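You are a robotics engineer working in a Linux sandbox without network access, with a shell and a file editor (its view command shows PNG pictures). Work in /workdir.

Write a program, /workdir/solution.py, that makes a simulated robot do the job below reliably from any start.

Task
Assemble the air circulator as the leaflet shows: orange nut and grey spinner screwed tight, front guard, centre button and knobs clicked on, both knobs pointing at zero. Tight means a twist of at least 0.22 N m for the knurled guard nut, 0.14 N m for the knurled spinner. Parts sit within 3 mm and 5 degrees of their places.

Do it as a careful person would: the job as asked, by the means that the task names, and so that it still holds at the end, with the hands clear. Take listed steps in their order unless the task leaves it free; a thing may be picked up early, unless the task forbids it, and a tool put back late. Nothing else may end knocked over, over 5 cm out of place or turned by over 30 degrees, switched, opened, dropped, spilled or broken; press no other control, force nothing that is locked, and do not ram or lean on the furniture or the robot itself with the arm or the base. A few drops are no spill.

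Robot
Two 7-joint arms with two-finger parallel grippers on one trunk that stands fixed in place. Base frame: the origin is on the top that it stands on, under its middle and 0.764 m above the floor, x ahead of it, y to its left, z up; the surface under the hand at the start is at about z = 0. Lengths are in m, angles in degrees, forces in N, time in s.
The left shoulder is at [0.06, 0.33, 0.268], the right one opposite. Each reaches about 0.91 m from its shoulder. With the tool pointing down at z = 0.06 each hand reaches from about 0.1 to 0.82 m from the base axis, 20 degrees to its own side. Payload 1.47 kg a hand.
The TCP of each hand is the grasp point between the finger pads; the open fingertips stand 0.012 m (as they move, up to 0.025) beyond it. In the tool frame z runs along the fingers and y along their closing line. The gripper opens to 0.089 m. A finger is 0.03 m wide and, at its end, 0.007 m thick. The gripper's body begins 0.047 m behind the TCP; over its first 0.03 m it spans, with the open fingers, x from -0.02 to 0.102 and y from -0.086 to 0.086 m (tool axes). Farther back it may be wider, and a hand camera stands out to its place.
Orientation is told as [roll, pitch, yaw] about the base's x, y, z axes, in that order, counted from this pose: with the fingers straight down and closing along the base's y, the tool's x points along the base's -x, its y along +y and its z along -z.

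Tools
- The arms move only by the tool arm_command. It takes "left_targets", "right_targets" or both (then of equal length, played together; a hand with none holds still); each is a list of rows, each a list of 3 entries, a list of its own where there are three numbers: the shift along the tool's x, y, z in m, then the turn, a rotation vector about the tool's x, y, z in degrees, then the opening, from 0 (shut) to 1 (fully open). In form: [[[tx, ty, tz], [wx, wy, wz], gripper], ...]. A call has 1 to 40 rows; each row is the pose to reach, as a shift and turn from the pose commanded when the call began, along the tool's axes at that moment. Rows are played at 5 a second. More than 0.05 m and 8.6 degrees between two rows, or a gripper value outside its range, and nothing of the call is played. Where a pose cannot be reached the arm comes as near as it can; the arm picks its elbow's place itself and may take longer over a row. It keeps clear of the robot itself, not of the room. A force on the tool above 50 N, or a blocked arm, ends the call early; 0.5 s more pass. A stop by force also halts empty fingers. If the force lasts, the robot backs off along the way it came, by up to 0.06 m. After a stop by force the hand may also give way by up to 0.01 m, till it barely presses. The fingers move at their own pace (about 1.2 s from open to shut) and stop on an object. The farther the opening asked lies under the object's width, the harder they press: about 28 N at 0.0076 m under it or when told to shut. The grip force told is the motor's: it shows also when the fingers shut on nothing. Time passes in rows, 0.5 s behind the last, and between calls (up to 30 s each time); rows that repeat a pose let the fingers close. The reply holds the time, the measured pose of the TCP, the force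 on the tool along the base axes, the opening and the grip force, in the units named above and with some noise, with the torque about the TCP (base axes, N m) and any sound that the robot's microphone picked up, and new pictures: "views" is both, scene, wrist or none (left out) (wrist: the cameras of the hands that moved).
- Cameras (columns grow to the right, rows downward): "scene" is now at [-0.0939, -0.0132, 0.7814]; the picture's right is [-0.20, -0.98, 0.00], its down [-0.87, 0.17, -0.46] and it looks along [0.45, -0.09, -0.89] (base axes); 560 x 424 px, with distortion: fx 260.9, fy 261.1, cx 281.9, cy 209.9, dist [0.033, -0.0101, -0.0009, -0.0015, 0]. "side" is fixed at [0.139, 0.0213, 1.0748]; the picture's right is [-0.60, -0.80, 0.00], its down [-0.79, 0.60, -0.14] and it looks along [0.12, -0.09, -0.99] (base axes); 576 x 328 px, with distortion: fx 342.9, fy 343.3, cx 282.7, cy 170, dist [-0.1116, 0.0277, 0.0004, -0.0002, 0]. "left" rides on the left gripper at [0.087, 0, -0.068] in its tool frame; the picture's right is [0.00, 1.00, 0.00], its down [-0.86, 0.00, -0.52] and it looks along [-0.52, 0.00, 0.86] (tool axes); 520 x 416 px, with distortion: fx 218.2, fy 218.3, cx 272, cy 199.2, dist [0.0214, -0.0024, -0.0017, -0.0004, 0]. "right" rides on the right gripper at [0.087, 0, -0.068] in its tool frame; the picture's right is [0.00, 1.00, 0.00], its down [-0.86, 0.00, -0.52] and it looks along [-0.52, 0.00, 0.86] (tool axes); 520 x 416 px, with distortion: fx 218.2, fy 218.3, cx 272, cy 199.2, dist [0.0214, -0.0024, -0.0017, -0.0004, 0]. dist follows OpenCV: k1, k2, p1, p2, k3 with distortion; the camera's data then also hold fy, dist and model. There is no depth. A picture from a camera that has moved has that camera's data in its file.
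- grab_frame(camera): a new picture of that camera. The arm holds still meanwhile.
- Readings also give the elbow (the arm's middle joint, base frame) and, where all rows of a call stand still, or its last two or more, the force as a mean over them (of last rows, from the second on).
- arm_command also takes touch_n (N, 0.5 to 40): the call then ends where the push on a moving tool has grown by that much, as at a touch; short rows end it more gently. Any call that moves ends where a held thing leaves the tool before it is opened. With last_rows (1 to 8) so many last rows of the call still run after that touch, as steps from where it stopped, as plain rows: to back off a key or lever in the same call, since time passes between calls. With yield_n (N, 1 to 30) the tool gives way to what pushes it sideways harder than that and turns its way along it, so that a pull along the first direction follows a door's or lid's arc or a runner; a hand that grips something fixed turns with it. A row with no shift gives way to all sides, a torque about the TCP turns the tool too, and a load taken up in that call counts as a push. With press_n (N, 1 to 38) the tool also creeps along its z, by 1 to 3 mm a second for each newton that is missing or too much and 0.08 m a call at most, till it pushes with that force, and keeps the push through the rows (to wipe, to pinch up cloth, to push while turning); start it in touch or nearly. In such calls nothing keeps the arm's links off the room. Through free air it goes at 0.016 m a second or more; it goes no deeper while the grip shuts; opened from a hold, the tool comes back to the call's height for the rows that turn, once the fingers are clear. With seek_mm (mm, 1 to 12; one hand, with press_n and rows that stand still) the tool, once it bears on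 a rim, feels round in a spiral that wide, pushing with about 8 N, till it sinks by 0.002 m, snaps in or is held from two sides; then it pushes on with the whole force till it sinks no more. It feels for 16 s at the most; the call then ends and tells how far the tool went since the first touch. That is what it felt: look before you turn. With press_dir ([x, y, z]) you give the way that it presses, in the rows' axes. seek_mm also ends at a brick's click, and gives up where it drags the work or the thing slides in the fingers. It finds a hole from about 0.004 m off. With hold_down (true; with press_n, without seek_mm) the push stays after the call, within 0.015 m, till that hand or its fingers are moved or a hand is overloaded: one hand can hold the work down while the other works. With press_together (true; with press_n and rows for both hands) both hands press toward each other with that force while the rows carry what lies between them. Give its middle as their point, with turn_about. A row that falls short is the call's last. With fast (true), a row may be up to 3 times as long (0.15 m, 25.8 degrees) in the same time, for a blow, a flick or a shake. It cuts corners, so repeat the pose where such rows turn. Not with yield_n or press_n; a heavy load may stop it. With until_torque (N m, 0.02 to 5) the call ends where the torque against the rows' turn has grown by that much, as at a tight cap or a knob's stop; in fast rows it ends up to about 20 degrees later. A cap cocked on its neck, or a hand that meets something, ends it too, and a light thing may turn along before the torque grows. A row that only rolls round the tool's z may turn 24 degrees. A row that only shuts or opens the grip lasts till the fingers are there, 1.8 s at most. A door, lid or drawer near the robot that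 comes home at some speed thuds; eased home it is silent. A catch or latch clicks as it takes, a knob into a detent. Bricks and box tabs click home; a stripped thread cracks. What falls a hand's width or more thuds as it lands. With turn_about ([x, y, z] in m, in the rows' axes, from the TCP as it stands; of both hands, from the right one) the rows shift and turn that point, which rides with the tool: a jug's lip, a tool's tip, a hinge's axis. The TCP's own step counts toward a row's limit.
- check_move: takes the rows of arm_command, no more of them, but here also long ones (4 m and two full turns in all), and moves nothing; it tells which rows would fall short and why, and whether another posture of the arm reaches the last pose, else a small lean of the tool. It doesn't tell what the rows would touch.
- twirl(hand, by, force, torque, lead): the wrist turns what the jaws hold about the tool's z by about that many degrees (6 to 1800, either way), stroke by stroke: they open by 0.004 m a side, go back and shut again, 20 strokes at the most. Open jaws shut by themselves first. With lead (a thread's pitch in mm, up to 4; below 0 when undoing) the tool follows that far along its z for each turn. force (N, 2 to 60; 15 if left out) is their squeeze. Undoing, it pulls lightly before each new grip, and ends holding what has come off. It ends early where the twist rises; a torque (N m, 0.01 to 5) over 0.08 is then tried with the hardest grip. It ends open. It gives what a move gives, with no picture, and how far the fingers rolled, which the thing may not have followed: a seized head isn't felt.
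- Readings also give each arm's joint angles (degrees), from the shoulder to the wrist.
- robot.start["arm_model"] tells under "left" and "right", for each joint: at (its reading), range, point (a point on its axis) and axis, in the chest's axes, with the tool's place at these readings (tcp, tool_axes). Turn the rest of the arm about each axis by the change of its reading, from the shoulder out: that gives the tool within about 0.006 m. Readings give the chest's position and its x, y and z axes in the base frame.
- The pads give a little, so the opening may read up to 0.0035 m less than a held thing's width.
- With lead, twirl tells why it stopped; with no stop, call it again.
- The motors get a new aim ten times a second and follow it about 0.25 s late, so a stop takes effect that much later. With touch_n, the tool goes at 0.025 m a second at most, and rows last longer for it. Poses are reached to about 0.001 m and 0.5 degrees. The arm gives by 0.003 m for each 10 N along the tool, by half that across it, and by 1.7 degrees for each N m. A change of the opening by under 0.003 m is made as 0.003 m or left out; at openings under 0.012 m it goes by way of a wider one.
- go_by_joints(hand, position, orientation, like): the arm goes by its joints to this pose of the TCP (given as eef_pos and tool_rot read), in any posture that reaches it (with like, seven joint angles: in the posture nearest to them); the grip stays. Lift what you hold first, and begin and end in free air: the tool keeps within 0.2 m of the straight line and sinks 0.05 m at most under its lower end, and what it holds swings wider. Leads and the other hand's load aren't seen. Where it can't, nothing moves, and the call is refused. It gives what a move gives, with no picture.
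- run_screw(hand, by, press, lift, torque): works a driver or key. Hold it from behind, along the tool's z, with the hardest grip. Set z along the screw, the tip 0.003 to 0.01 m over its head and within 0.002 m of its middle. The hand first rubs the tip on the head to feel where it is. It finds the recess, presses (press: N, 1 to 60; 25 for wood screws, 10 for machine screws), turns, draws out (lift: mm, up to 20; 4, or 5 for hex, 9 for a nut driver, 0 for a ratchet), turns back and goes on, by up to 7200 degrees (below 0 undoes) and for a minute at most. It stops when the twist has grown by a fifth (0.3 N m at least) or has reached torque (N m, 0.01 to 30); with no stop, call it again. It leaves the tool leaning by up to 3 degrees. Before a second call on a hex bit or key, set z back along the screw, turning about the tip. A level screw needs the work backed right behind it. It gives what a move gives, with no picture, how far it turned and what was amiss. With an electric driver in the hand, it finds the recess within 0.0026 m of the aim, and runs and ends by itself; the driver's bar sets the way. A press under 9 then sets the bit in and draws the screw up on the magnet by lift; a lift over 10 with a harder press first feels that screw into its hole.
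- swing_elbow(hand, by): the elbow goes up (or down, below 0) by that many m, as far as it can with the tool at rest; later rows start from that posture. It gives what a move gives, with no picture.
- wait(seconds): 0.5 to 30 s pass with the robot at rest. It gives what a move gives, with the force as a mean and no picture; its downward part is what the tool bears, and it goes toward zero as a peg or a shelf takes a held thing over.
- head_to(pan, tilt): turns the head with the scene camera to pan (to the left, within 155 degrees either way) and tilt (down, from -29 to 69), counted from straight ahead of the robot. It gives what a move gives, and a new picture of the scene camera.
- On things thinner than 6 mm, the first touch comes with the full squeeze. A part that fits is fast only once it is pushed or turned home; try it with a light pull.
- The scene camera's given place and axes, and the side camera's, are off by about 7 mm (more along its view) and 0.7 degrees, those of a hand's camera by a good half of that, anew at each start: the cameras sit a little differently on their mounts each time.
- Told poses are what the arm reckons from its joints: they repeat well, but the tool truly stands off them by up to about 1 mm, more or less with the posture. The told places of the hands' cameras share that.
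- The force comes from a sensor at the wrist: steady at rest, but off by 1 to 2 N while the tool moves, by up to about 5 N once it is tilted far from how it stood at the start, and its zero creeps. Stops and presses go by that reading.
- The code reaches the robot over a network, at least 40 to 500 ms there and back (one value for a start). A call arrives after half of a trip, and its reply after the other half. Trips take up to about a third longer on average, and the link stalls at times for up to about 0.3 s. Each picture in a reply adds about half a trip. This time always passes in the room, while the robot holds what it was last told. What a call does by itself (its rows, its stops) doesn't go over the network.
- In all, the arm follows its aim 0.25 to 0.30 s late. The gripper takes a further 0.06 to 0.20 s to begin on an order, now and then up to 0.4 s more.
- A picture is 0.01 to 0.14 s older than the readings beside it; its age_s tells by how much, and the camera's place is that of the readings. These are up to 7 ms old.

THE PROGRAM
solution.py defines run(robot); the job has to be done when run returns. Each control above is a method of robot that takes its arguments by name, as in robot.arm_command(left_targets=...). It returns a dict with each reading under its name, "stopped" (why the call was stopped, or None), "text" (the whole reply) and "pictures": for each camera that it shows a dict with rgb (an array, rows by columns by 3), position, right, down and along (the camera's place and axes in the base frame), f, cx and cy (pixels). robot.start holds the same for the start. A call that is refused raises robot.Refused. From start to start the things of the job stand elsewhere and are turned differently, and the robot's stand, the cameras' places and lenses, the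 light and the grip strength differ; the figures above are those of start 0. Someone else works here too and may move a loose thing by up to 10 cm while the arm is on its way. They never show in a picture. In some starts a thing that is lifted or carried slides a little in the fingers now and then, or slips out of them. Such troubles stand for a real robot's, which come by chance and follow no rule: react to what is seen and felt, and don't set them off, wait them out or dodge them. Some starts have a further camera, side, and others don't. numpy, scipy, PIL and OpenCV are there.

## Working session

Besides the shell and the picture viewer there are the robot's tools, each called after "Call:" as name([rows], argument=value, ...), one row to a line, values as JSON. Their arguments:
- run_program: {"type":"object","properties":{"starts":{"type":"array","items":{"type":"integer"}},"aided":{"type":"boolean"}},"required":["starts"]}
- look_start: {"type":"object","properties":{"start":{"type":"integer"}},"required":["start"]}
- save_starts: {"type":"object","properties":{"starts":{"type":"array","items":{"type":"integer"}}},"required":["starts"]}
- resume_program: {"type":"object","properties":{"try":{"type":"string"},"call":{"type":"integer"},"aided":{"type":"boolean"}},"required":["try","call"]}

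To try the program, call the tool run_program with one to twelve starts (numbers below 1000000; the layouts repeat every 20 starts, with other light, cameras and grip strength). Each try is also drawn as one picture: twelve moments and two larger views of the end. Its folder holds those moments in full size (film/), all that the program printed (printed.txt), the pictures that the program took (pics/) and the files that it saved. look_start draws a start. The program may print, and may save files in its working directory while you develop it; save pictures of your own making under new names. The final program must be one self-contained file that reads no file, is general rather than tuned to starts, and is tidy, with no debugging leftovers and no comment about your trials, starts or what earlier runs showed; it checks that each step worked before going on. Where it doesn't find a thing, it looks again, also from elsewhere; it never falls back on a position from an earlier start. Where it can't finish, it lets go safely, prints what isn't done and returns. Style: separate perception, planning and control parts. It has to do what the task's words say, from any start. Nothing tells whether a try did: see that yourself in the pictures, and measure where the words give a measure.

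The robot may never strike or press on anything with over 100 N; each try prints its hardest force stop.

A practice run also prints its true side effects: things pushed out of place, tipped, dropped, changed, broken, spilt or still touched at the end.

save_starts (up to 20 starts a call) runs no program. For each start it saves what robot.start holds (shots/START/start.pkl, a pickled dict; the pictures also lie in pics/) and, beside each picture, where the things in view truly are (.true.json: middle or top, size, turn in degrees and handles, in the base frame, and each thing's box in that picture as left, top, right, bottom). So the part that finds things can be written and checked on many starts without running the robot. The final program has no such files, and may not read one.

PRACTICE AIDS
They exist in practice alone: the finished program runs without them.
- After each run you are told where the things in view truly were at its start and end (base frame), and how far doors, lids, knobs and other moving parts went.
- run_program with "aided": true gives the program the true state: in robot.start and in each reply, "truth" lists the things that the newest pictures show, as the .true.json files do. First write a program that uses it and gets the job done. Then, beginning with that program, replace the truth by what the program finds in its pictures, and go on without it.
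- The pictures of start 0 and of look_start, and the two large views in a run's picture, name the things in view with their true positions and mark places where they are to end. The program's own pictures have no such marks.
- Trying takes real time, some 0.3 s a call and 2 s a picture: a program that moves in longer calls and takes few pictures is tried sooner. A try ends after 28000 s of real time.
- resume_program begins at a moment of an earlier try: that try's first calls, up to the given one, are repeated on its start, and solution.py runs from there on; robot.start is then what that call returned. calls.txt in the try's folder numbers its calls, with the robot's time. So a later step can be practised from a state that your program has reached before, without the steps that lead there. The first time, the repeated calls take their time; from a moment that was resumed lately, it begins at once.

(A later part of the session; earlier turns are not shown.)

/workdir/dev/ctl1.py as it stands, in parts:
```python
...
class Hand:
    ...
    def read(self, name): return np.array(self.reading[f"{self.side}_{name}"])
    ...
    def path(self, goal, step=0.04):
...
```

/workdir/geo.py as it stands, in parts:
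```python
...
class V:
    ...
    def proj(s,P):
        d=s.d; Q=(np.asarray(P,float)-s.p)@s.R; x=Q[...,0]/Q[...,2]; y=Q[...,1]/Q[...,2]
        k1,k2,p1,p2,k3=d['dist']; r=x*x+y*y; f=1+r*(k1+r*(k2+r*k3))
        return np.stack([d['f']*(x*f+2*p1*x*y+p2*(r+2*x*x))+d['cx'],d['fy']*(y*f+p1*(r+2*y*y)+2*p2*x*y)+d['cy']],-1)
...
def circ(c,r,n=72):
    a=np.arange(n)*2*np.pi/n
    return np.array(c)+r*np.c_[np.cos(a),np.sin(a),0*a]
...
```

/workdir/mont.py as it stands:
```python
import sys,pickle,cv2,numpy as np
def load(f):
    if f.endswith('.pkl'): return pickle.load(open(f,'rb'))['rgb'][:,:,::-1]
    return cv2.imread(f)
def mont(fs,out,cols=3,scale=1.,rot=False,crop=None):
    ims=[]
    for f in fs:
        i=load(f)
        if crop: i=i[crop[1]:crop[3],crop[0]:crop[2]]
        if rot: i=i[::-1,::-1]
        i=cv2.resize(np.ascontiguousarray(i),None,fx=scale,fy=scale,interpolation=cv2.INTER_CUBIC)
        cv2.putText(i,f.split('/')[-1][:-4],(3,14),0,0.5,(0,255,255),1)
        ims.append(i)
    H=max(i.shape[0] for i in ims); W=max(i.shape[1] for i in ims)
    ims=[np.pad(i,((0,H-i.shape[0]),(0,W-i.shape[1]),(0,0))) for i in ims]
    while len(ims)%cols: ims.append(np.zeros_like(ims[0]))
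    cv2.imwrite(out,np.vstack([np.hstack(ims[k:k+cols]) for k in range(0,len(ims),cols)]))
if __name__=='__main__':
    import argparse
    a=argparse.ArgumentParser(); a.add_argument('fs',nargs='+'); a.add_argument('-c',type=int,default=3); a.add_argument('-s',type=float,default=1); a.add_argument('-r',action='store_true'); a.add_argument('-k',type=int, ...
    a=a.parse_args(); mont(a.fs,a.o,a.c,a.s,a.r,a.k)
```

Call:
run_program(starts=[20,26,28,31,36,38,42,50], aided=true)

```text
start 20: the program ran to its end; ended at 186 s after 142 calls; force stops 0; side effects: none; picture: runs/028_start20/film.png
truly, at the start (base frame, m): fan motor stand middle [0.272, -0.107, 0.082], turned -90.0 degrees; rear fan guard middle [0.361, 0.167, 0.032], turned -90.0 degrees; fan rotor middle [0.205, 0.054, 0.022], turned -90.0 degrees; knurled guard nut middle [0.305, -0.233, 0.015], turned -90.0 degrees; knurled spinner middle [0.21, -0.232, 0.019], turned -90.0 degrees; front fan guard middle [0.359, -0.378, 0.038], turned -90.0 degrees; centre button middle [0.205, -0.307, 0.017], turned -90.0 degrees; fan control knob middle [0.206, 0.183, 0.018], turned -90.0 degrees; fan control knob middle [0.204, -0.397, 0.018], turned -90.0 degrees; air circulator leaflet middle [0.593, -0.02, 0.133], turned -91.0 degrees; rubber mallet middle [0.31, -0.6, 0.029], turned 6.0 degrees; air circulator kit board middle [0.295, -0.108, 0.005], turned -90.0 degrees; tape measure middle [0.57, -0.325, 0.033], turned -60.0 degrees; right tool box catch middle [0.288, -0.777, 0.132], turned to 0.0 degrees (shut 0.0, open 100.0); spray bottle trigger middle [0.617, -0.666, 0.225], turned to -0.0 degrees (shut 0.0, open 20.0); sponge middle [0.63, -0.53, 0.016]
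truly, at the end (base frame, m): fan motor stand middle [0.272, -0.107, 0.082], turned -90.0 degrees; rear fan guard middle [0.361, 0.167, 0.032], turned -90.0 degrees; fan rotor middle [0.205, 0.054, 0.022], turned -90.0 degrees; knurled guard nut middle [0.305, -0.233, 0.015], turned -90.0 degrees; knurled spinner middle [0.21, -0.232, 0.019], turned -90.0 degrees; front fan guard middle [0.359, -0.378, 0.038], turned -90.0 degrees; centre button middle [0.205, -0.307, 0.017], turned -90.0 degrees; fan control knob middle [0.206, 0.183, 0.018], turned -90.0 degrees; fan control knob middle [0.204, -0.397, 0.018], turned -90.0 degrees; right tool box catch middle [0.288, -0.777, 0.132], turned to 0.0 degrees (shut 0.0, open 100.0); tool box lid middle [0.4, -0.887, 0.166], turned to -0.0 degrees (shut 0.0, open 105.0); yellow t-shirt middle [0.027, -0.777, 0.011], its own corners (two of the hem, then the upper outer ends) [[0.136, -0.75, 0.013], [0.135, -0.825, 0.008], [0.056, -0.844, 0.009], [0.056, -0.714, 0.011]], the middle of its top edge [0.138, -0.773, 0.009], 29% lying open; white side panel middle [0.401, 0.607, 0.107], turned -77.0 degrees; white side panel middle [0.364, 0.862, 0.116], turned -80.0 degrees
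truly, parts that move: right tool box catch turns from 0 (shut) to 100 (open) degrees: 0 at the start, 0 to 0 on the way, 0 at the end; spray bottle trigger turns from 0 (shut) to 20 (open) degrees: -0 at the start, -0 to -0 on the way, -0 at the end; left tool box catch turns from 0 (shut) to 100 (open) degrees: 0 at the start, 0 to 0 on the way, 0 at the end; tool box lid turns from 0 (shut) to 105 (open) degrees: -0 at the start, -0 to -0 on the way, -0 at the end
left [-77.3 -20.2  -1.8 105.4  -0.8  94.7   1. ] 98.2
right [-77.4 -20.   -2.1 105.3  -0.5  94.6   0.6] 185.6

start 26: the program ran to its end; ended at 195 s after 145 calls; force stops 0; side effects: none; picture: runs/028_start26/film.png
truly, at the start (base frame, m): fan motor stand middle [0.32, -0.07, 0.082], turned -90.0 degrees; rear fan guard middle [0.41, 0.204, 0.032], turned -90.0 degrees; fan rotor middle [0.254, 0.092, 0.022], turned -90.0 degrees; knurled guard nut middle [0.369, -0.211, 0.015], turned 89.0 degrees; knurled spinner middle [0.257, -0.195, 0.019], turned -90.0 degrees; front fan guard middle [0.406, -0.341, 0.038], turned -90.0 degrees; centre button middle [0.251, -0.27, 0.017], turned -90.0 degrees; fan control knob middle [0.255, 0.22, 0.018], turned -90.0 degrees; fan control knob middle [0.251, -0.36, 0.018], turned -90.0 degrees; right tool box catch middle [0.338, -0.727, 0.132], turned to 0.0 degrees (shut 0.0, open 100.0); air circulator kit board middle [0.343, -0.07, 0.005], turned -90.0 degrees; spray bottle trigger middle [0.667, -0.616, 0.225], turned to -0.0 degrees (shut 0.0, open 20.0); rubber mallet middle [0.36, -0.55, 0.029], turned 6.0 degrees; air circulator leaflet middle [0.638, -0.001, 0.133], turned -87.0 degrees; left tool box catch middle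 [0.562, -0.727, 0.132], turned to 0.0 degrees (shut 0.0, open 100.0); tool box lid middle [0.45, -0.837, 0.166], turned to -0.0 degrees (shut 0.0, open 105.0)
truly, at the end (base frame, m): fan motor stand middle [0.32, -0.07, 0.082], turned -90.0 degrees; rear fan guard middle [0.41, 0.204, 0.032], turned -90.0 degrees; fan rotor middle [0.254, 0.092, 0.022], turned -90.0 degrees; knurled guard nut middle [0.369, -0.211, 0.015], turned 89.0 degrees; knurled spinner middle [0.257, -0.195, 0.019], turned -90.0 degrees; front fan guard middle [0.406, -0.341, 0.038], turned -90.0 degrees; centre button middle [0.251, -0.27, 0.017], turned -90.0 degrees; fan control knob middle [0.255, 0.22, 0.018], turned -90.0 degrees; fan control knob middle [0.251, -0.36, 0.018], turned -90.0 degrees; right tool box catch middle [0.338, -0.727, 0.132], turned to 0.0 degrees (shut 0.0, open 100.0); yellow t-shirt middle [0.076, -0.727, 0.011], its own corners (two of the hem, then the upper outer ends) [[0.186, -0.7, 0.013], [0.185, -0.775, 0.008], [0.106, -0.794, 0.009], [0.105, -0.664, 0.011]], the middle of its top edge [0.188, -0.723, 0.009], 29% lying open; tool box lid middle [0.45, -0.837, 0.166], turned to -0.0 degrees (shut 0.0, open 105.0); clear screwdriver middle [0.283, 0.704, 0.006], turned -87.0 degrees
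truly, parts that move: right tool box catch turns from 0 (shut) to 100 (open) degrees: 0 at the start, 0 to 0 on the way, 0 at the end; spray bottle trigger turns from 0 (shut) to 20 (open) degrees: -0 at the start, -0 to -0 on the way, -0 at the end; left tool box catch turns from 0 (shut) to 100 (open) degrees: 0 at the start, 0 to 0 on the way, 0 at the end; tool box lid turns from 0 (shut) to 105 (open) degrees: -0 at the start, -0 to -0 on the way, -0 at the end
left [-77.2 -19.8  -2.  105.1  -0.7  94.9   0.6] 98.7
right [-77.  -20.1  -2.4 105.3  -0.7  94.6   0.8] 194.5

start 28: the program ran to its end; ended at 186 s after 143 calls; force stops 0; side effects: none; picture: runs/028_start28/film.png
truly, at the start (base frame, m): fan motor stand middle [0.289, -0.077, 0.082], turned -84.0 degrees; rear fan guard middle [0.41, 0.195, 0.032], turned -90.0 degrees; fan rotor middle [0.254, 0.082, 0.022], turned -90.0 degrees; knurled guard nut middle [0.355, -0.205, 0.015], turned -90.0 degrees; knurled spinner middle [0.26, -0.205, 0.019], turned -90.0 degrees; front fan guard middle [0.41, -0.35, 0.038], turned -90.0 degrees; centre button middle [0.255, -0.28, 0.017], turned -90.0 degrees; fan control knob middle [0.255, 0.21, 0.018], turned -90.0 degrees; fan control knob middle [0.255, -0.37, 0.018], turned -90.0 degrees; right tool box catch middle [0.338, -0.727, 0.132], turned to 0.0 degrees (shut 0.0, open 100.0); rubber mallet middle [0.36, -0.55, 0.029], turned 6.0 degrees; air circulator kit board middle [0.345, -0.08, 0.005], turned -90.0 degrees; spray bottle trigger middle [0.667, -0.616, 0.225], turned to -0.0 degrees (shut 0.0, open 20.0); tool box lid middle [0.45, -0.837, 0.166], turned to -0.0 degrees (shut 0.0, open 105.0); air circulator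 leaflet middle [0.635, 0.0, 0.133], turned -90.0 degrees; spray bottle middle [0.68, -0.65, 0.135], turned -70.0 degrees
truly, at the end (base frame, m): fan motor stand middle [0.289, -0.077, 0.082], turned -84.0 degrees; rear fan guard middle [0.41, 0.195, 0.032], turned -90.0 degrees; fan rotor middle [0.254, 0.082, 0.022], turned -90.0 degrees; knurled guard nut middle [0.355, -0.205, 0.015], turned -90.0 degrees; knurled spinner middle [0.26, -0.205, 0.019], turned -90.0 degrees; front fan guard middle [0.41, -0.35, 0.038], turned -90.0 degrees; centre button middle [0.255, -0.28, 0.017], turned -90.0 degrees; fan control knob middle [0.255, 0.21, 0.018], turned -90.0 degrees; fan control knob middle [0.255, -0.37, 0.018], turned -90.0 degrees; right tool box catch middle [0.338, -0.727, 0.132], turned to 0.0 degrees (shut 0.0, open 100.0); yellow t-shirt middle [0.077, -0.727, 0.011], its own corners (two of the hem, then the upper outer ends) [[0.186, -0.7, 0.013], [0.185, -0.775, 0.008], [0.106, -0.794, 0.009], [0.106, -0.664, 0.011]], the middle of its top edge [0.188, -0.723, 0.009], 29% lying open; tool box lid middle [0.45, -0.837, 0.166], turned to -0.0 degrees (shut 0.0, open 105.0)
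truly, parts that move: right tool box catch turns from 0 (shut) to 100 (open) degrees: 0 at the start, 0 to 0 on the way, 0 at the end; spray bottle trigger turns from 0 (shut) to 20 (open) degrees: -0 at the start, -0 to -0 on the way, -0 at the end; tool box lid turns from 0 (shut) to 105 (open) degrees: -0 at the start, -0 to -0 on the way, -0 at the end; left tool box catch turns from 0 (shut) to 100 (open) degrees: 0 at the start, 0 to 0 on the way, 0 at the end
left [-77.7 -20.1  -1.9 105.3  -0.7  94.7   0.5] 97.8
right [-77.1 -20.2  -2.3 105.4  -0.6  94.6   0.8] 186.4

start 31: the program ran to its end; ended at 192 s after 140 calls; force stops 0; side effects: none; picture: runs/028_start31/film.png
truly, at the start (base frame, m): fan motor stand middle [0.278, -0.161, 0.082], turned -90.0 degrees; rear fan guard middle [0.367, 0.114, 0.032], turned -90.0 degrees; fan rotor middle [0.211, 0.001, 0.022], turned -90.0 degrees; knurled guard nut middle [0.311, -0.286, 0.015], turned -90.0 degrees; knurled spinner middle [0.216, -0.286, 0.019], turned -90.0 degrees; front fan guard middle [0.366, -0.431, 0.038], turned -90.0 degrees; centre button middle [0.211, -0.361, 0.017], turned -90.0 degrees; fan control knob middle [0.212, 0.129, 0.018], turned -90.0 degrees; fan control knob middle [0.211, -0.451, 0.018], turned -90.0 degrees; rubber mallet middle [0.31, -0.65, 0.029], turned 6.0 degrees; tape measure middle [0.57, -0.375, 0.033], turned -60.0 degrees; spray bottle trigger middle [0.617, -0.716, 0.225], turned to -0.0 degrees (shut 0.0, open 20.0); right tool box catch middle [0.288, -0.827, 0.132], turned to 0.0 degrees (shut 0.0, open 100.0); air circulator kit board middle [0.301, -0.161, 0.005], turned -90.0 degrees; air circulator leaflet middle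 [0.596, -0.079, 0.133], turned -90.0 degrees; sponge middle [0.63, -0.58, 0.016]
truly, at the end (base frame, m): fan motor stand middle [0.278, -0.161, 0.082], turned -90.0 degrees; rear fan guard middle [0.367, 0.114, 0.032], turned -90.0 degrees; fan rotor middle [0.211, 0.001, 0.022], turned -90.0 degrees; knurled guard nut middle [0.311, -0.286, 0.015], turned -90.0 degrees; knurled spinner middle [0.216, -0.286, 0.019], turned -90.0 degrees; front fan guard middle [0.366, -0.431, 0.038], turned -90.0 degrees; centre button middle [0.211, -0.361, 0.017], turned -90.0 degrees; fan control knob middle [0.212, 0.129, 0.018], turned -90.0 degrees; fan control knob middle [0.211, -0.451, 0.018], turned -90.0 degrees; right tool box catch middle [0.288, -0.827, 0.132], turned to 0.0 degrees (shut 0.0, open 100.0); white side panel middle [0.364, 0.812, 0.116], turned -80.0 degrees; white side panel middle [0.401, 0.557, 0.107], turned -77.0 degrees; yellow t-shirt middle [0.027, -0.827, 0.011], its own corners (two of the hem, then the upper outer ends) [[0.136, -0.8, 0.013], [0.135, -0.875, 0.008], [0.056, -0.894, 0.009], [0.056, -0.764, 0.011]], the middle of its top edge [0.138, -0.823, 0.009], 29% lying open
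truly, parts that move: spray bottle trigger turns from 0 (shut) to 20 (open) degrees: -0 at the start, -0 to -0 on the way, -0 at the end; right tool box catch turns from 0 (shut) to 100 (open) degrees: 0 at the start, 0 to 0 on the way, 0 at the end; left tool box catch turns from 0 (shut) to 100 (open) degrees: 0 at the start, 0 to 0 on the way, 0 at the end; tool box lid turns from 0 (shut) to 105 (open) degrees: -0 at the start, -0 to -0 on the way, -0 at the end
left [-77.1 -20.2  -2.2 105.4  -0.6  94.8   0.8] 104.2
right [-76.8 -20.   -2.4 105.2  -0.7  95.    0.8] 192.3

start 36: the program ran to its end; ended at 201 s after 140 calls; force stops 0; side effects: none; picture: runs/028_start36/film.png
truly, at the start (base frame, m): fan motor stand middle [0.272, -0.23, 0.082], turned -90.0 degrees; rear fan guard middle [0.36, 0.045, 0.032], turned -90.0 degrees; fan rotor middle [0.204, -0.068, 0.022], turned -90.0 degrees; knurled guard nut middle [0.305, -0.355, 0.015], turned -90.0 degrees; knurled spinner middle [0.21, -0.355, 0.019], turned -90.0 degrees; front fan guard middle [0.36, -0.5, 0.038], turned -90.0 degrees; centre button middle [0.205, -0.43, 0.017], turned -90.0 degrees; fan control knob middle [0.205, 0.06, 0.018], turned -90.0 degrees; fan control knob middle [0.205, -0.52, 0.018], turned -90.0 degrees; air circulator leaflet middle [0.58, -0.133, 0.133], turned -90.0 degrees; right tool box catch middle [0.288, -0.877, 0.132], turned to 0.0 degrees (shut 0.0, open 100.0); yellow t-shirt middle [0.027, -0.877, 0.011], its own corners (two of the hem, then the upper outer ends) [[0.136, -0.85, 0.013], [0.135, -0.925, 0.008], [0.056, -0.944, 0.009], [0.056, -0.814, 0.011]], the middle of its top edge [0.138, -0.873, 0.009], 29% lying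 open; blue cloth middle [0.45, 0.245, 0.012], its own corners [[0.405, 0.294, 0.003], [0.4, 0.284, 0.009], [0.385, 0.274, 0.009], [0.402, 0.292, 0.021]], 29% lying open; teal cloth middle [0.585, 0.239, 0.021], its own corners [[0.615, 0.256, 0.003], [0.65, 0.176, 0.013], [0.544, 0.12, 0.005], [0.551, 0.337, 0.007]], 30% lying open; air circulator kit board middle [0.295, -0.23, 0.005], turned -90.0 degrees
truly, at the end (base frame, m): fan motor stand middle [0.272, -0.23, 0.082], turned -90.0 degrees; rear fan guard middle [0.36, 0.045, 0.032], turned -90.0 degrees; fan rotor middle [0.204, -0.068, 0.022], turned -90.0 degrees; knurled guard nut middle [0.305, -0.355, 0.015], turned -90.0 degrees; knurled spinner middle [0.21, -0.355, 0.019], turned -90.0 degrees; front fan guard middle [0.36, -0.5, 0.038], turned -90.0 degrees; centre button middle [0.205, -0.43, 0.017], turned -90.0 degrees; fan control knob middle [0.205, 0.06, 0.018], turned -90.0 degrees; fan control knob middle [0.205, -0.52, 0.018], turned -90.0 degrees; right tool box catch middle [0.288, -0.877, 0.132], turned to 0.0 degrees (shut 0.0, open 100.0); white side panel middle [0.364, 0.762, 0.116], turned -80.0 degrees
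truly, parts that move: right tool box catch turns from 0 (shut) to 100 (open) degrees: 0 at the start, 0 to 0 on the way, 0 at the end; spray bottle trigger turns from 0 (shut) to 20 (open) degrees: -0 at the start, -0 to -0 on the way, -0 at the end
refused left Pose(position=array([ 0.272, -0.23 ,  0.42 ]), heading=np.float64(-69.24903763619331), lean=np.float64(0.0)) it found no way there; nothing moved
short left [-0.041 -0.027  0.001] ['left hand out of reach, approached as far as the arm can: row 6 (row 6: the arm is stretched; short by 0.01 m and 1.0 degrees)']
short left [ 0.     0.    -0.083] ['left hand out of reach, approached as far as the arm can: row 2 (row 2: the arm would meet the other arm; short by 0.003 m and 2.0 degrees)']
left [-77.3 -20.2  -2.  105.4  -0.5  94.7   0.6] 93.7
right [-77.2 -20.1  -2.2 105.4  -0.6  94.6   0.6] 200.6

start 38: the program ran to its end; ended at 205 s after 145 calls; force stops 0; side effects: none; picture: runs/028_start38/film.png
truly, at the start (base frame, m): fan motor stand middle [0.371, 0.118, 0.082], turned -14.0 degrees; rear fan guard middle [0.36, 0.345, 0.032], turned -90.0 degrees; fan rotor middle [0.204, 0.232, 0.022], turned -90.0 degrees; knurled guard nut middle [0.305, -0.055, 0.015], turned -90.0 degrees; knurled spinner middle [0.21, -0.055, 0.019], turned -90.0 degrees; front fan guard middle [0.36, -0.2, 0.038], turned -90.0 degrees; centre button middle [0.205, -0.13, 0.017], turned -90.0 degrees; fan control knob middle [0.205, 0.36, 0.018], turned -90.0 degrees; fan control knob middle [0.205, -0.22, 0.018], turned -90.0 degrees; air circulator leaflet middle [0.585, 0.15, 0.133], turned -90.0 degrees; air circulator kit board middle [0.295, 0.07, 0.005], turned -90.0 degrees; tape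 measure middle [0.57, -0.125, 0.033], turned -60.0 degrees; rubber mallet middle [0.31, -0.4, 0.029], turned 6.0 degrees; spray bottle trigger middle [0.617, -0.466, 0.225], turned to -0.0 degrees (shut 0.0, open 20.0); sponge middle [0.63, -0.33, 0.016]
truly, at the end (base frame, m): fan motor stand middle [0.371, 0.118, 0.082], turned -14.0 degrees; rear fan guard middle [0.36, 0.345, 0.032], turned -90.0 degrees; fan rotor middle [0.204, 0.232, 0.022], turned -90.0 degrees; knurled guard nut middle [0.305, -0.055, 0.015], turned -90.0 degrees; knurled spinner middle [0.21, -0.055, 0.019], turned -90.0 degrees; front fan guard middle [0.36, -0.2, 0.038], turned -90.0 degrees; centre button middle [0.205, -0.13, 0.017], turned -90.0 degrees; fan control knob middle [0.205, 0.36, 0.018], turned -90.0 degrees; fan control knob middle [0.205, -0.22, 0.018], turned -90.0 degrees; right tool box catch middle [0.288, -0.577, 0.132], turned to 0.0 degrees (shut 0.0, open 100.0); tool box lid middle [0.4, -0.687, 0.166], turned to -0.0 degrees (shut 0.0, open 105.0); yellow t-shirt middle [0.026, -0.577, 0.011], its own corners (two of the hem, then the upper outer ends) [[0.136, -0.55, 0.013], [0.135, -0.625, 0.008], [0.056, -0.644, 0.009], [0.056, -0.514, 0.011]], the middle of its top edge [0.138, -0.573, 0.009], 29% lying open; white side panel middle [0.402, 0.807, 0.107], turned -77.0 degrees
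truly, parts that move: spray bottle trigger turns from 0 (shut) to 20 (open) degrees: -0 at the start, -0 to -0 on the way, -0 at the end; right tool box catch turns from 0 (shut) to 100 (open) degrees: 0 at the start, 0 to 0 on the way, 0 at the end; left tool box catch turns from 0 (shut) to 100 (open) degrees: 0 at the start, 0 to 0 on the way, 0 at the end; tool box lid turns from 0 (shut) to 105 (open) degrees: -0 at the start, -0 to -0 on the way, -0 at the end
left [-77.  -19.9  -2.5 105.   -0.6  94.9   0.6] 95.7
right [-76.9 -19.8  -2.4 105.   -0.8  95.1   0.9] 204.9

start 42: the program ran to its end; ended at 227 s after 141 calls; force stops 0; side effects: none; picture: runs/028_start42/film.png
truly, at the start (base frame, m): fan motor stand middle [0.276, 0.07, 0.082], turned -90.0 degrees; rear fan guard middle [0.362, 0.345, 0.032], turned -90.0 degrees; fan rotor middle [0.207, 0.231, 0.022], turned -90.0 degrees; knurled guard nut middle [0.31, -0.055, 0.015], turned -90.0 degrees; knurled spinner middle [0.215, -0.056, 0.019], turned -90.0 degrees; front fan guard middle [0.366, -0.2, 0.038], turned -90.0 degrees; centre button middle [0.211, -0.131, 0.017], turned -90.0 degrees; fan control knob middle [0.207, 0.359, 0.018], turned -90.0 degrees; fan control knob middle [0.212, -0.221, 0.018], turned -90.0 degrees; air circulator leaflet middle [0.586, 0.144, 0.133], turned -90.0 degrees; air circulator kit board middle [0.299, 0.07, 0.005], turned -90.0 degrees; tape measure middle [0.57, -0.125, 0.033], turned -60.0 degrees; rubber mallet middle [0.31, -0.4, 0.029], turned 6.0 degrees; spray bottle trigger middle [0.617, -0.466, 0.225], turned to -0.0 degrees (shut 0.0, open 20.0)
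truly, at the end (base frame, m): fan motor stand middle [0.276, 0.07, 0.082], turned -90.0 degrees; rear fan guard middle [0.362, 0.345, 0.032], turned -90.0 degrees; fan rotor middle [0.207, 0.231, 0.022], turned -90.0 degrees; knurled guard nut middle [0.31, -0.055, 0.015], turned -90.0 degrees; knurled spinner middle [0.215, -0.056, 0.019], turned -90.0 degrees; front fan guard middle [0.366, -0.2, 0.038], turned -90.0 degrees; centre button middle [0.211, -0.131, 0.017], turned -90.0 degrees; fan control knob middle [0.207, 0.359, 0.018], turned -90.0 degrees; fan control knob middle [0.212, -0.221, 0.018], turned -90.0 degrees; right tool box catch middle [0.288, -0.577, 0.132], turned to 0.0 degrees (shut 0.0, open 100.0); tool box lid middle [0.4, -0.687, 0.166], turned to -0.0 degrees (shut 0.0, open 105.0); yellow t-shirt middle [0.026, -0.577, 0.011], its own corners (two of the hem, then the upper outer ends) [[0.136, -0.55, 0.013], [0.135, -0.625, 0.008], [0.056, -0.644, 0.009], [0.056, -0.514, 0.011]], the middle of its top edge [0.138, -0.573, 0.009], 29% lying open; white side panel middle [0.402, 0.807, 0.107], turned -77.0 degrees
truly, parts that move: spray bottle trigger turns from 0 (shut) to 20 (open) degrees: -0 at the start, -0 to -0 on the way, -0 at the end; left tool box catch turns from 0 (shut) to 100 (open) degrees: 0 at the start, 0 to 0 on the way, 0 at the end; right tool box catch turns from 0 (shut) to 100 (open) degrees: 0 at the start, 0 to 0 on the way, 0 at the end; tool box lid turns from 0 (shut) to 105 (open) degrees: -0 at the start, -0 to -0 on the way, -0 at the end
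left [-77.1 -20.1  -2.2 105.2  -0.6  94.8   1. ] 109.9
right [-76.9 -20.1  -2.6 105.3  -0.6  94.7   0.5] 226.9

start 50: the program ran to its end; ended at 183 s after 138 calls; force stops 0; side effects: none; picture: runs/028_start50/film.png
truly, at the start (base frame, m): fan motor stand middle [0.313, -0.17, 0.082], turned -89.0 degrees; rear fan guard middle [0.399, 0.106, 0.032], turned -89.0 degrees; fan rotor middle [0.244, -0.009, 0.022], turned -89.0 degrees; knurled guard nut middle [0.348, -0.294, 0.015], turned -89.0 degrees; knurled spinner middle [0.253, -0.296, 0.019], turned -89.0 degrees; front fan guard middle [0.405, -0.439, 0.038], turned -89.0 degrees; centre button middle [0.249, -0.371, 0.017], turned -89.0 degrees; fan control knob middle [0.243, 0.119, 0.018], turned -89.0 degrees; fan control knob middle [0.25, -0.461, 0.018], turned -89.0 degrees; air circulator leaflet middle [0.643, -0.058, 0.133], turned -91.0 degrees; air circulator kit board middle [0.337, -0.169, 0.005], turned -89.0 degrees; rubber mallet middle [0.36, -0.65, 0.029], turned 6.0 degrees; tape measure middle [0.62, -0.375, 0.033], turned -60.0 degrees; spray bottle trigger middle [0.667, -0.716, 0.225], turned to -0.0 degrees (shut 0.0, open 20.0); blue cloth middle [0.5, 0.295, 0.012], its own corners [[0.455, 0.344, 0.003], [0.45, 0.334, 0.009], [0.435, 0.324, 0.009], [0.452, 0.342, 0.021]], 29% lying open; teal cloth middle [0.635, 0.289, 0.021], its own corners [[0.665, 0.306, 0.003], [0.7, 0.226, 0.013], [0.594, 0.17, 0.005], [0.601, 0.387, 0.007]], 30% lying open
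truly, at the end (base frame, m): fan motor stand middle [0.313, -0.17, 0.082], turned -89.0 degrees; rear fan guard middle [0.399, 0.106, 0.032], turned -89.0 degrees; fan rotor middle [0.244, -0.009, 0.022], turned -89.0 degrees; knurled guard nut middle [0.348, -0.294, 0.015], turned -89.0 degrees; knurled spinner middle [0.253, -0.296, 0.019], turned -89.0 degrees; front fan guard middle [0.405, -0.439, 0.038], turned -89.0 degrees; centre button middle [0.249, -0.371, 0.017], turned -89.0 degrees; fan control knob middle [0.243, 0.119, 0.018], turned -89.0 degrees; fan control knob middle [0.25, -0.461, 0.018], turned -89.0 degrees; right tool box catch middle [0.338, -0.827, 0.132], turned to 0.0 degrees (shut 0.0, open 100.0); yellow t-shirt middle [0.077, -0.827, 0.011], its own corners (two of the hem, then the upper outer ends) [[0.186, -0.8, 0.013], [0.185, -0.875, 0.008], [0.106, -0.894, 0.009], [0.106, -0.764, 0.011]], the middle of its top edge [0.188, -0.823, 0.009], 29% lying open; white side panel middle [0.414, 0.812, 0.116], turned -80.0 degrees
truly, parts that move: spray bottle trigger turns from 0 (shut) to 20 (open) degrees: -0 at the start, -0 to -0 on the way, -0 at the end; tool box lid turns from 0 (shut) to 105 (open) degrees: -0 at the start, -0 to -0 on the way, -0 at the end; right tool box catch turns from 0 (shut) to 100 (open) degrees: 0 at the start, 0 to 0 on the way, 0 at the end; left tool box catch turns from 0 (shut) to 100 (open) degrees: 0 at the start, 0 to 0 on the way, 0 at the end
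left [-77.3 -20.1  -2.  105.3  -0.7  94.7   0.6] 84.3
right [-76.8 -20.   -2.3 105.2  -0.8  95.    0.9] 182.9
```

```bash
cd /workdir && mkdir -p data && for d in runs/027_start23 runs/028_*; do s=${d##*start}; mkdir -p data/$s; cp $d/*.pkl data/$s/; done; python3 mont.py data/*/scene.pkl -c 3 -s 1.7 -k 90 70 470 300 -o v/a.png
```

```text
(no output)
```

View /workdir/v/a.png

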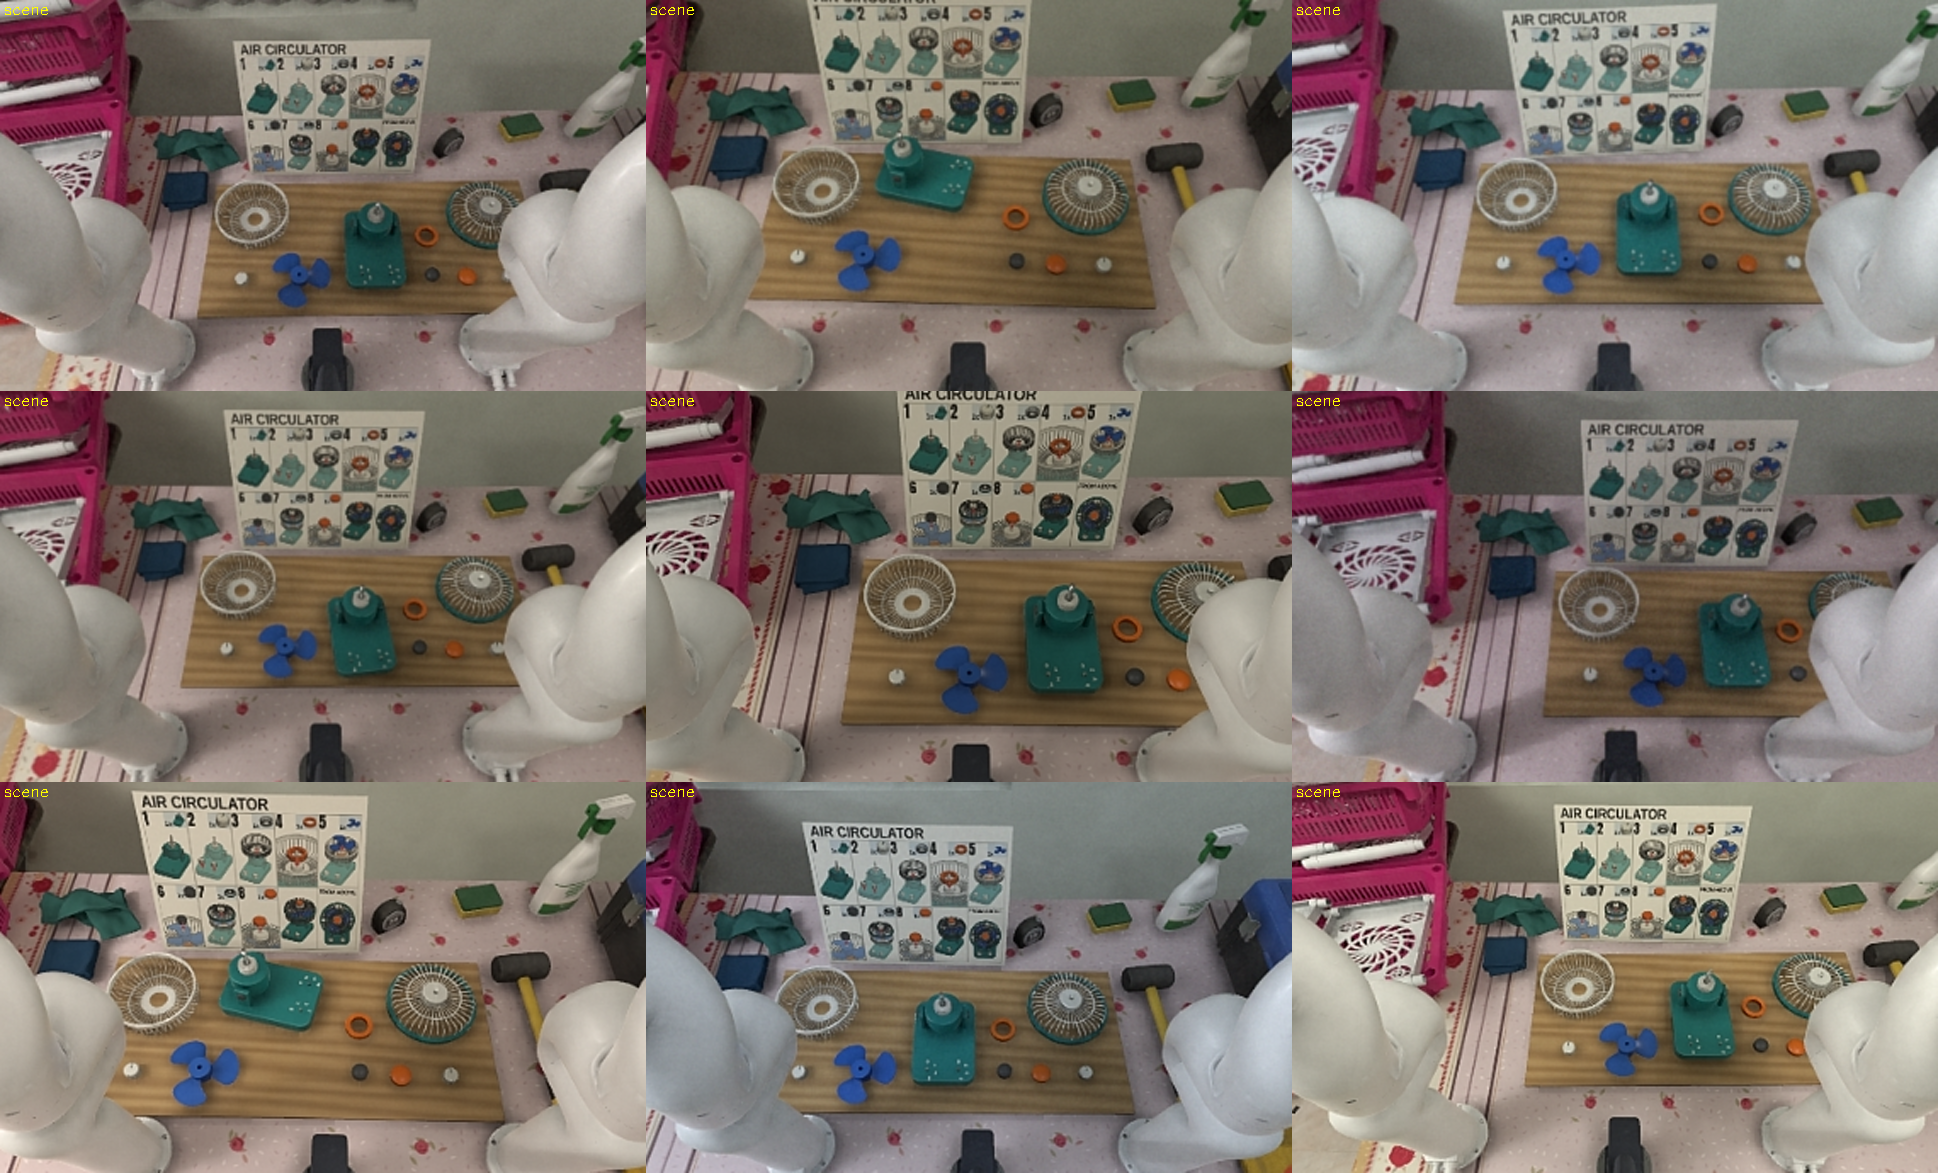

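```bash
cd /workdir && cat > /tmp/c.py <<'E'
import glob,pickle,numpy as np,collections
from geo import V,circ
from scipy.ndimage import map_coordinates
np.set_printoptions(precision=2,suppress=True,linewidth=200)
def col(v,P):
    uv=v.proj(np.atleast_2d(P))
    if (uv<3).any() or (uv[:,0]>515).any() or (uv[:,1]>235).any(): return None
    return np.median(np.stack([map_coordinates(v.rgb[:,:,k].astype(float),uv[:,::-1].T,order=1) for k in range(3)],1),0)
S=collections.defaultdict(list)
for f in sorted(glob.glob('data/*/*_look.pkl')+glob.glob('data/*/stand*_[23].pkl')):
    v=V(f); im=v.rgb[:235].reshape(-1,3).astype(float)+1; L=np.log(im)
    u=L[:,0]-L[:,1]; w=L[:,2]-L[:,1]
    m=(u>0.03)&(u<0.5)&(w<-0.25)&(w>-1.0)
    b=np.median(im[m],0); S['board'].append(np.r_[np.log(b[0]/b[1]),np.log(b[2]/b[1]),np.log(b[1]/128)])
    S['board_sd'].append(np.r_[u[m].std(),w[m].std(),L[m,1].std()])
    for t in v.d['truth']:
        c=np.array(t['centre']); n=t['name']
        spec={'fan control knob':[('knob',0.007,0.026)],'knurled spinner':[('spinner',0.007,0.028)],'centre button':[('button',0.01,0.022)],'knurled guard nut':[('nut',0.0215,0.021)],'fan rotor':[('rotor',0.012,0.035)],'rear fan guard':[('rearhub',0.024,0.012)],'front fan guard':[('fronthub',0.015,0.057),('frontrim',0.083,0.02)],'fan motor stand':[('stand',0.02,0.036)]}.get(n,[])
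        for k,r,z in spec:
            if k=='stand': c=c-0.03*np.array([np.cos(np.radians(t['yaw']+90)),np.sin(np.radians(t['yaw']+90)),0])
            x=col(v,circ([c[0],c[1],z],r,24))
            if x is not None:
                x=(x+1)/b; S[k].append(np.r_[np.log(x[0]/x[1]),np.log(x[2]/x[1]),np.log(x[1])])
for k,a in S.items():
    a=np.array(a); print(k.ljust(9),len(a),'u',np.percentile(a[:,0],[2,50,98]),'v',np.percentile(a[:,1],[2,50,98]),'l',np.percentile(a[:,2],[2,50,98]))
E
python3 - <<'E'
import sys; sys.path.insert(0,'/workdir'); exec(open('/tmp/c.py').read())
E
python3 mont.py data/{20,36,42}/stand_right_{1,2,3}.pkl data/{26,38,50}/stand_left_{0,4}.pkl  -c 5 -s 0.75 -o v/a.png
```

```text
board     108 u [0.13 0.22 0.3 ] v [-0.46 -0.4  -0.31] l [-0.45 -0.21  0.04]
board_sd  108 u [0.02 0.03 0.04] v [0.02 0.04 0.12] l [0.13 0.22 0.32]
stand     54 u [-1.07 -0.91 -0.47] v [0.31 0.35 0.39] l [-0.16  0.02  0.29]
spinner   53 u [-0.26 -0.23 -0.16] v [0.22 0.35 0.4 ] l [-0.7  -0.47 -0.27]
button    53 u [0.41 0.47 0.51] v [-0.68 -0.51 -0.29] l [-0.37 -0.15  0.06]
knob      65 u [-0.23 -0.21 -0.18] v [0.3  0.33 0.37] l [0.48 0.62 0.93]
nut       48 u [0.05 0.39 0.49] v [-0.63 -0.28 -0.01] l [-0.5  -0.16  0.07]
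fronthub  16 u [-0.23 -0.22 -0.21] v [0.31 0.33 0.35] l [0.45 0.55 0.72]
frontrim  13 u [-0.83 -0.59 -0.37] v [0.29 0.34 0.37] l [-0.2  -0.07  0.06]
rotor     29 u [-0.84 -0.75 -0.32] v [0.69 0.93 0.99] l [-0.48 -0.24  0.26]
rearhub   24 u [-0.22 -0.21 -0.19] v [0.29 0.32 0.38] l [0.51 0.62 0.81]
```

View /workdir/v/a.png

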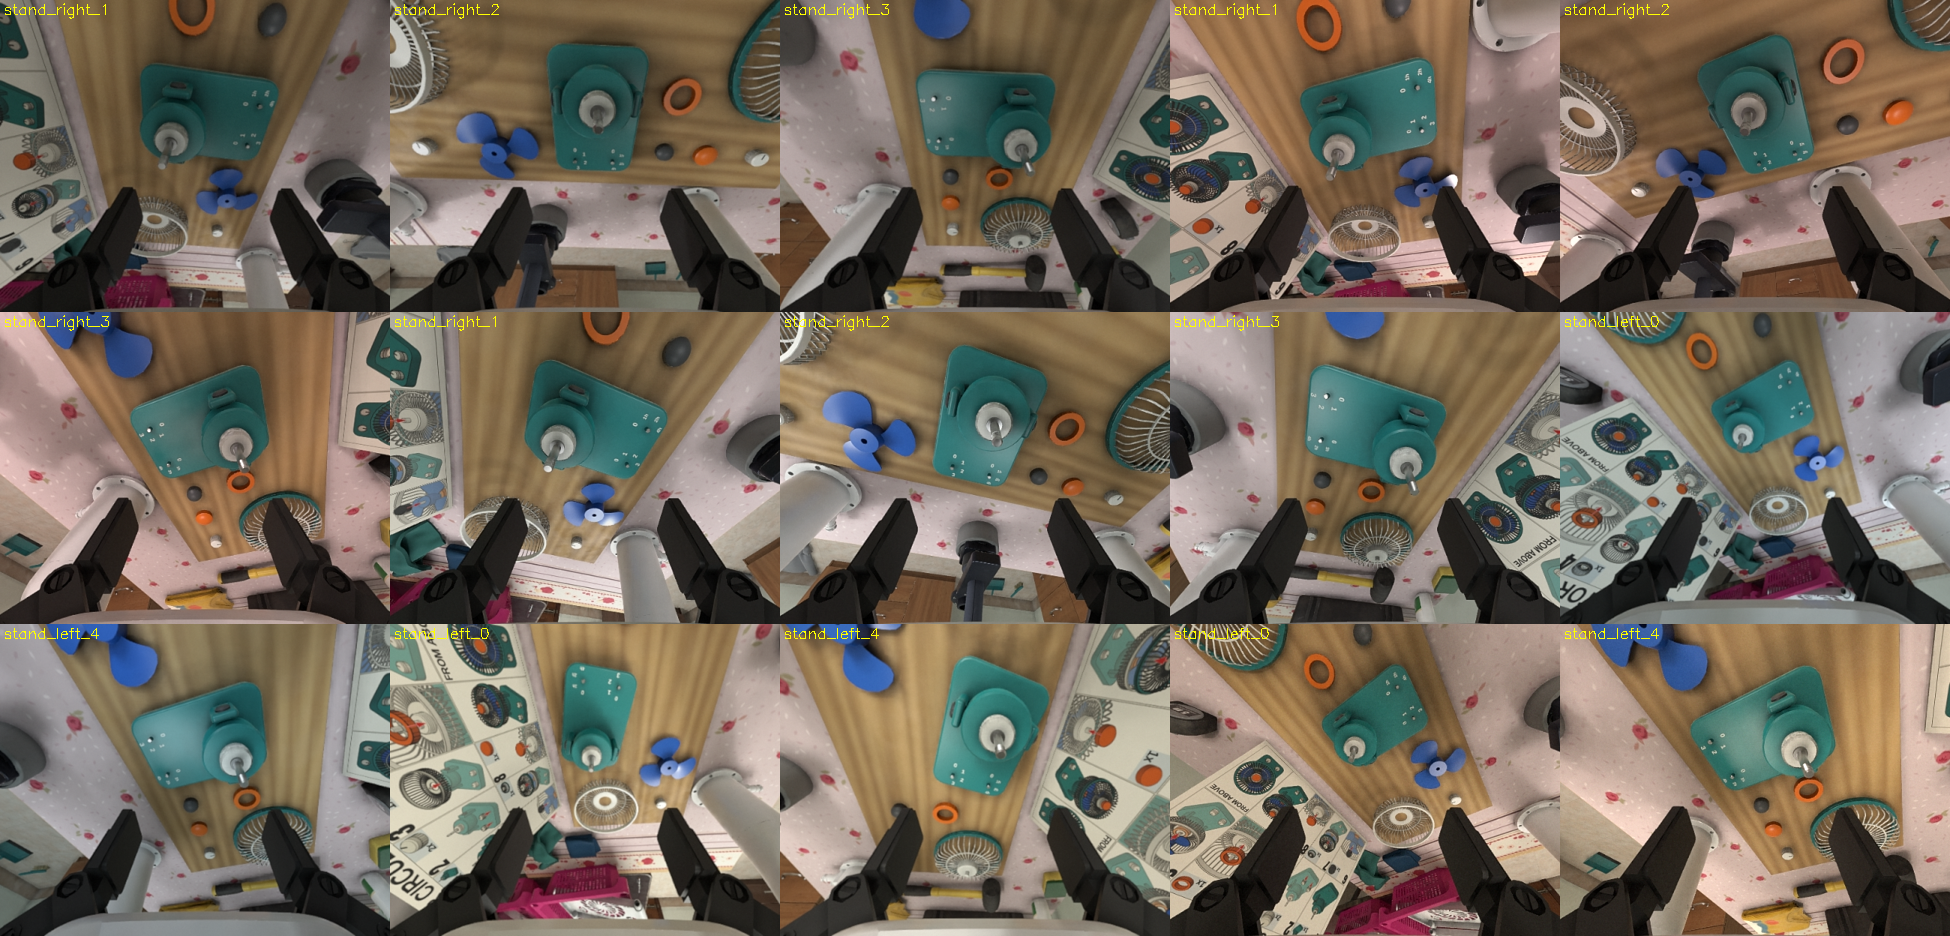

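```bash
cd /workdir && cat > dev/crop.py <<'E'
import sys,pickle,cv2,numpy as np
sys.path.insert(0,'/workdir')
from geo import V
def crop(f,P,half,size=380):
    v=V(f); uv=v.proj(np.array(P,float)); r=half*v.d['f']/((np.array(P)-v.p)@v.R[:,2])*1.1
    s=size/(2*r); M=np.array([[s,0,size/2-s*uv[0]],[0,s,size/2-s*uv[1]]])
    im=cv2.warpAffine(v.rgb[:,:,::-1],M,(size,size),flags=cv2.INTER_CUBIC)
    cv2.putText(im,f.split('data/')[-1][:-4],(3,14),0,0.5,(0,255,255),1); return im
def grid(ims,cols,out):
    while len(ims)%cols: ims.append(np.zeros_like(ims[0]))
    cv2.imwrite(out,np.vstack([np.hstack(ims[k:k+cols]) for k in range(0,len(ims),cols)]))
if __name__=='__main__':
    import glob
    ims=[]
    for s in ('23','26'):
      for n,k,h in (('knob1','knob',.022),('spinner','spinner',.024),('button','button',.028),('nut','nut',.034),('rotor','rotor',.04)):
        f=glob.glob(f'data/{s}/{n}_*_hover.pkl')[0]; d=pickle.load(open(f,'rb'))
        c=min([t['centre'] for t in d['truth'] if k in t['name']],key=lambda c:np.linalg.norm(c-d['tcp']))
        ims.append(crop(f,c,h))
    for f,z,h in (('26/stand_right_1',.03,.11),('26/stand_left_3',.03,.11),('26/stand_left_2',.12,.055),('26/rear_left_look',.04,.1),('26/front_right_hover',.04,.11)):
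        f=f'data/{f}.pkl'; d=pickle.load(open(f,'rb')); k='rear fan' if 'rear' in f else 'front fan' if 'front' in f else 'motor'
        c=[t['centre'] for t in d['truth'] if k in t['name']][0]
        ims.append(crop(f,[c[0]+(0.038 if z>.1 else 0),c[1],z],h))
    grid(ims,5,'v/a.png')
E
python3 dev/crop.py
```

```text
(no output)
```

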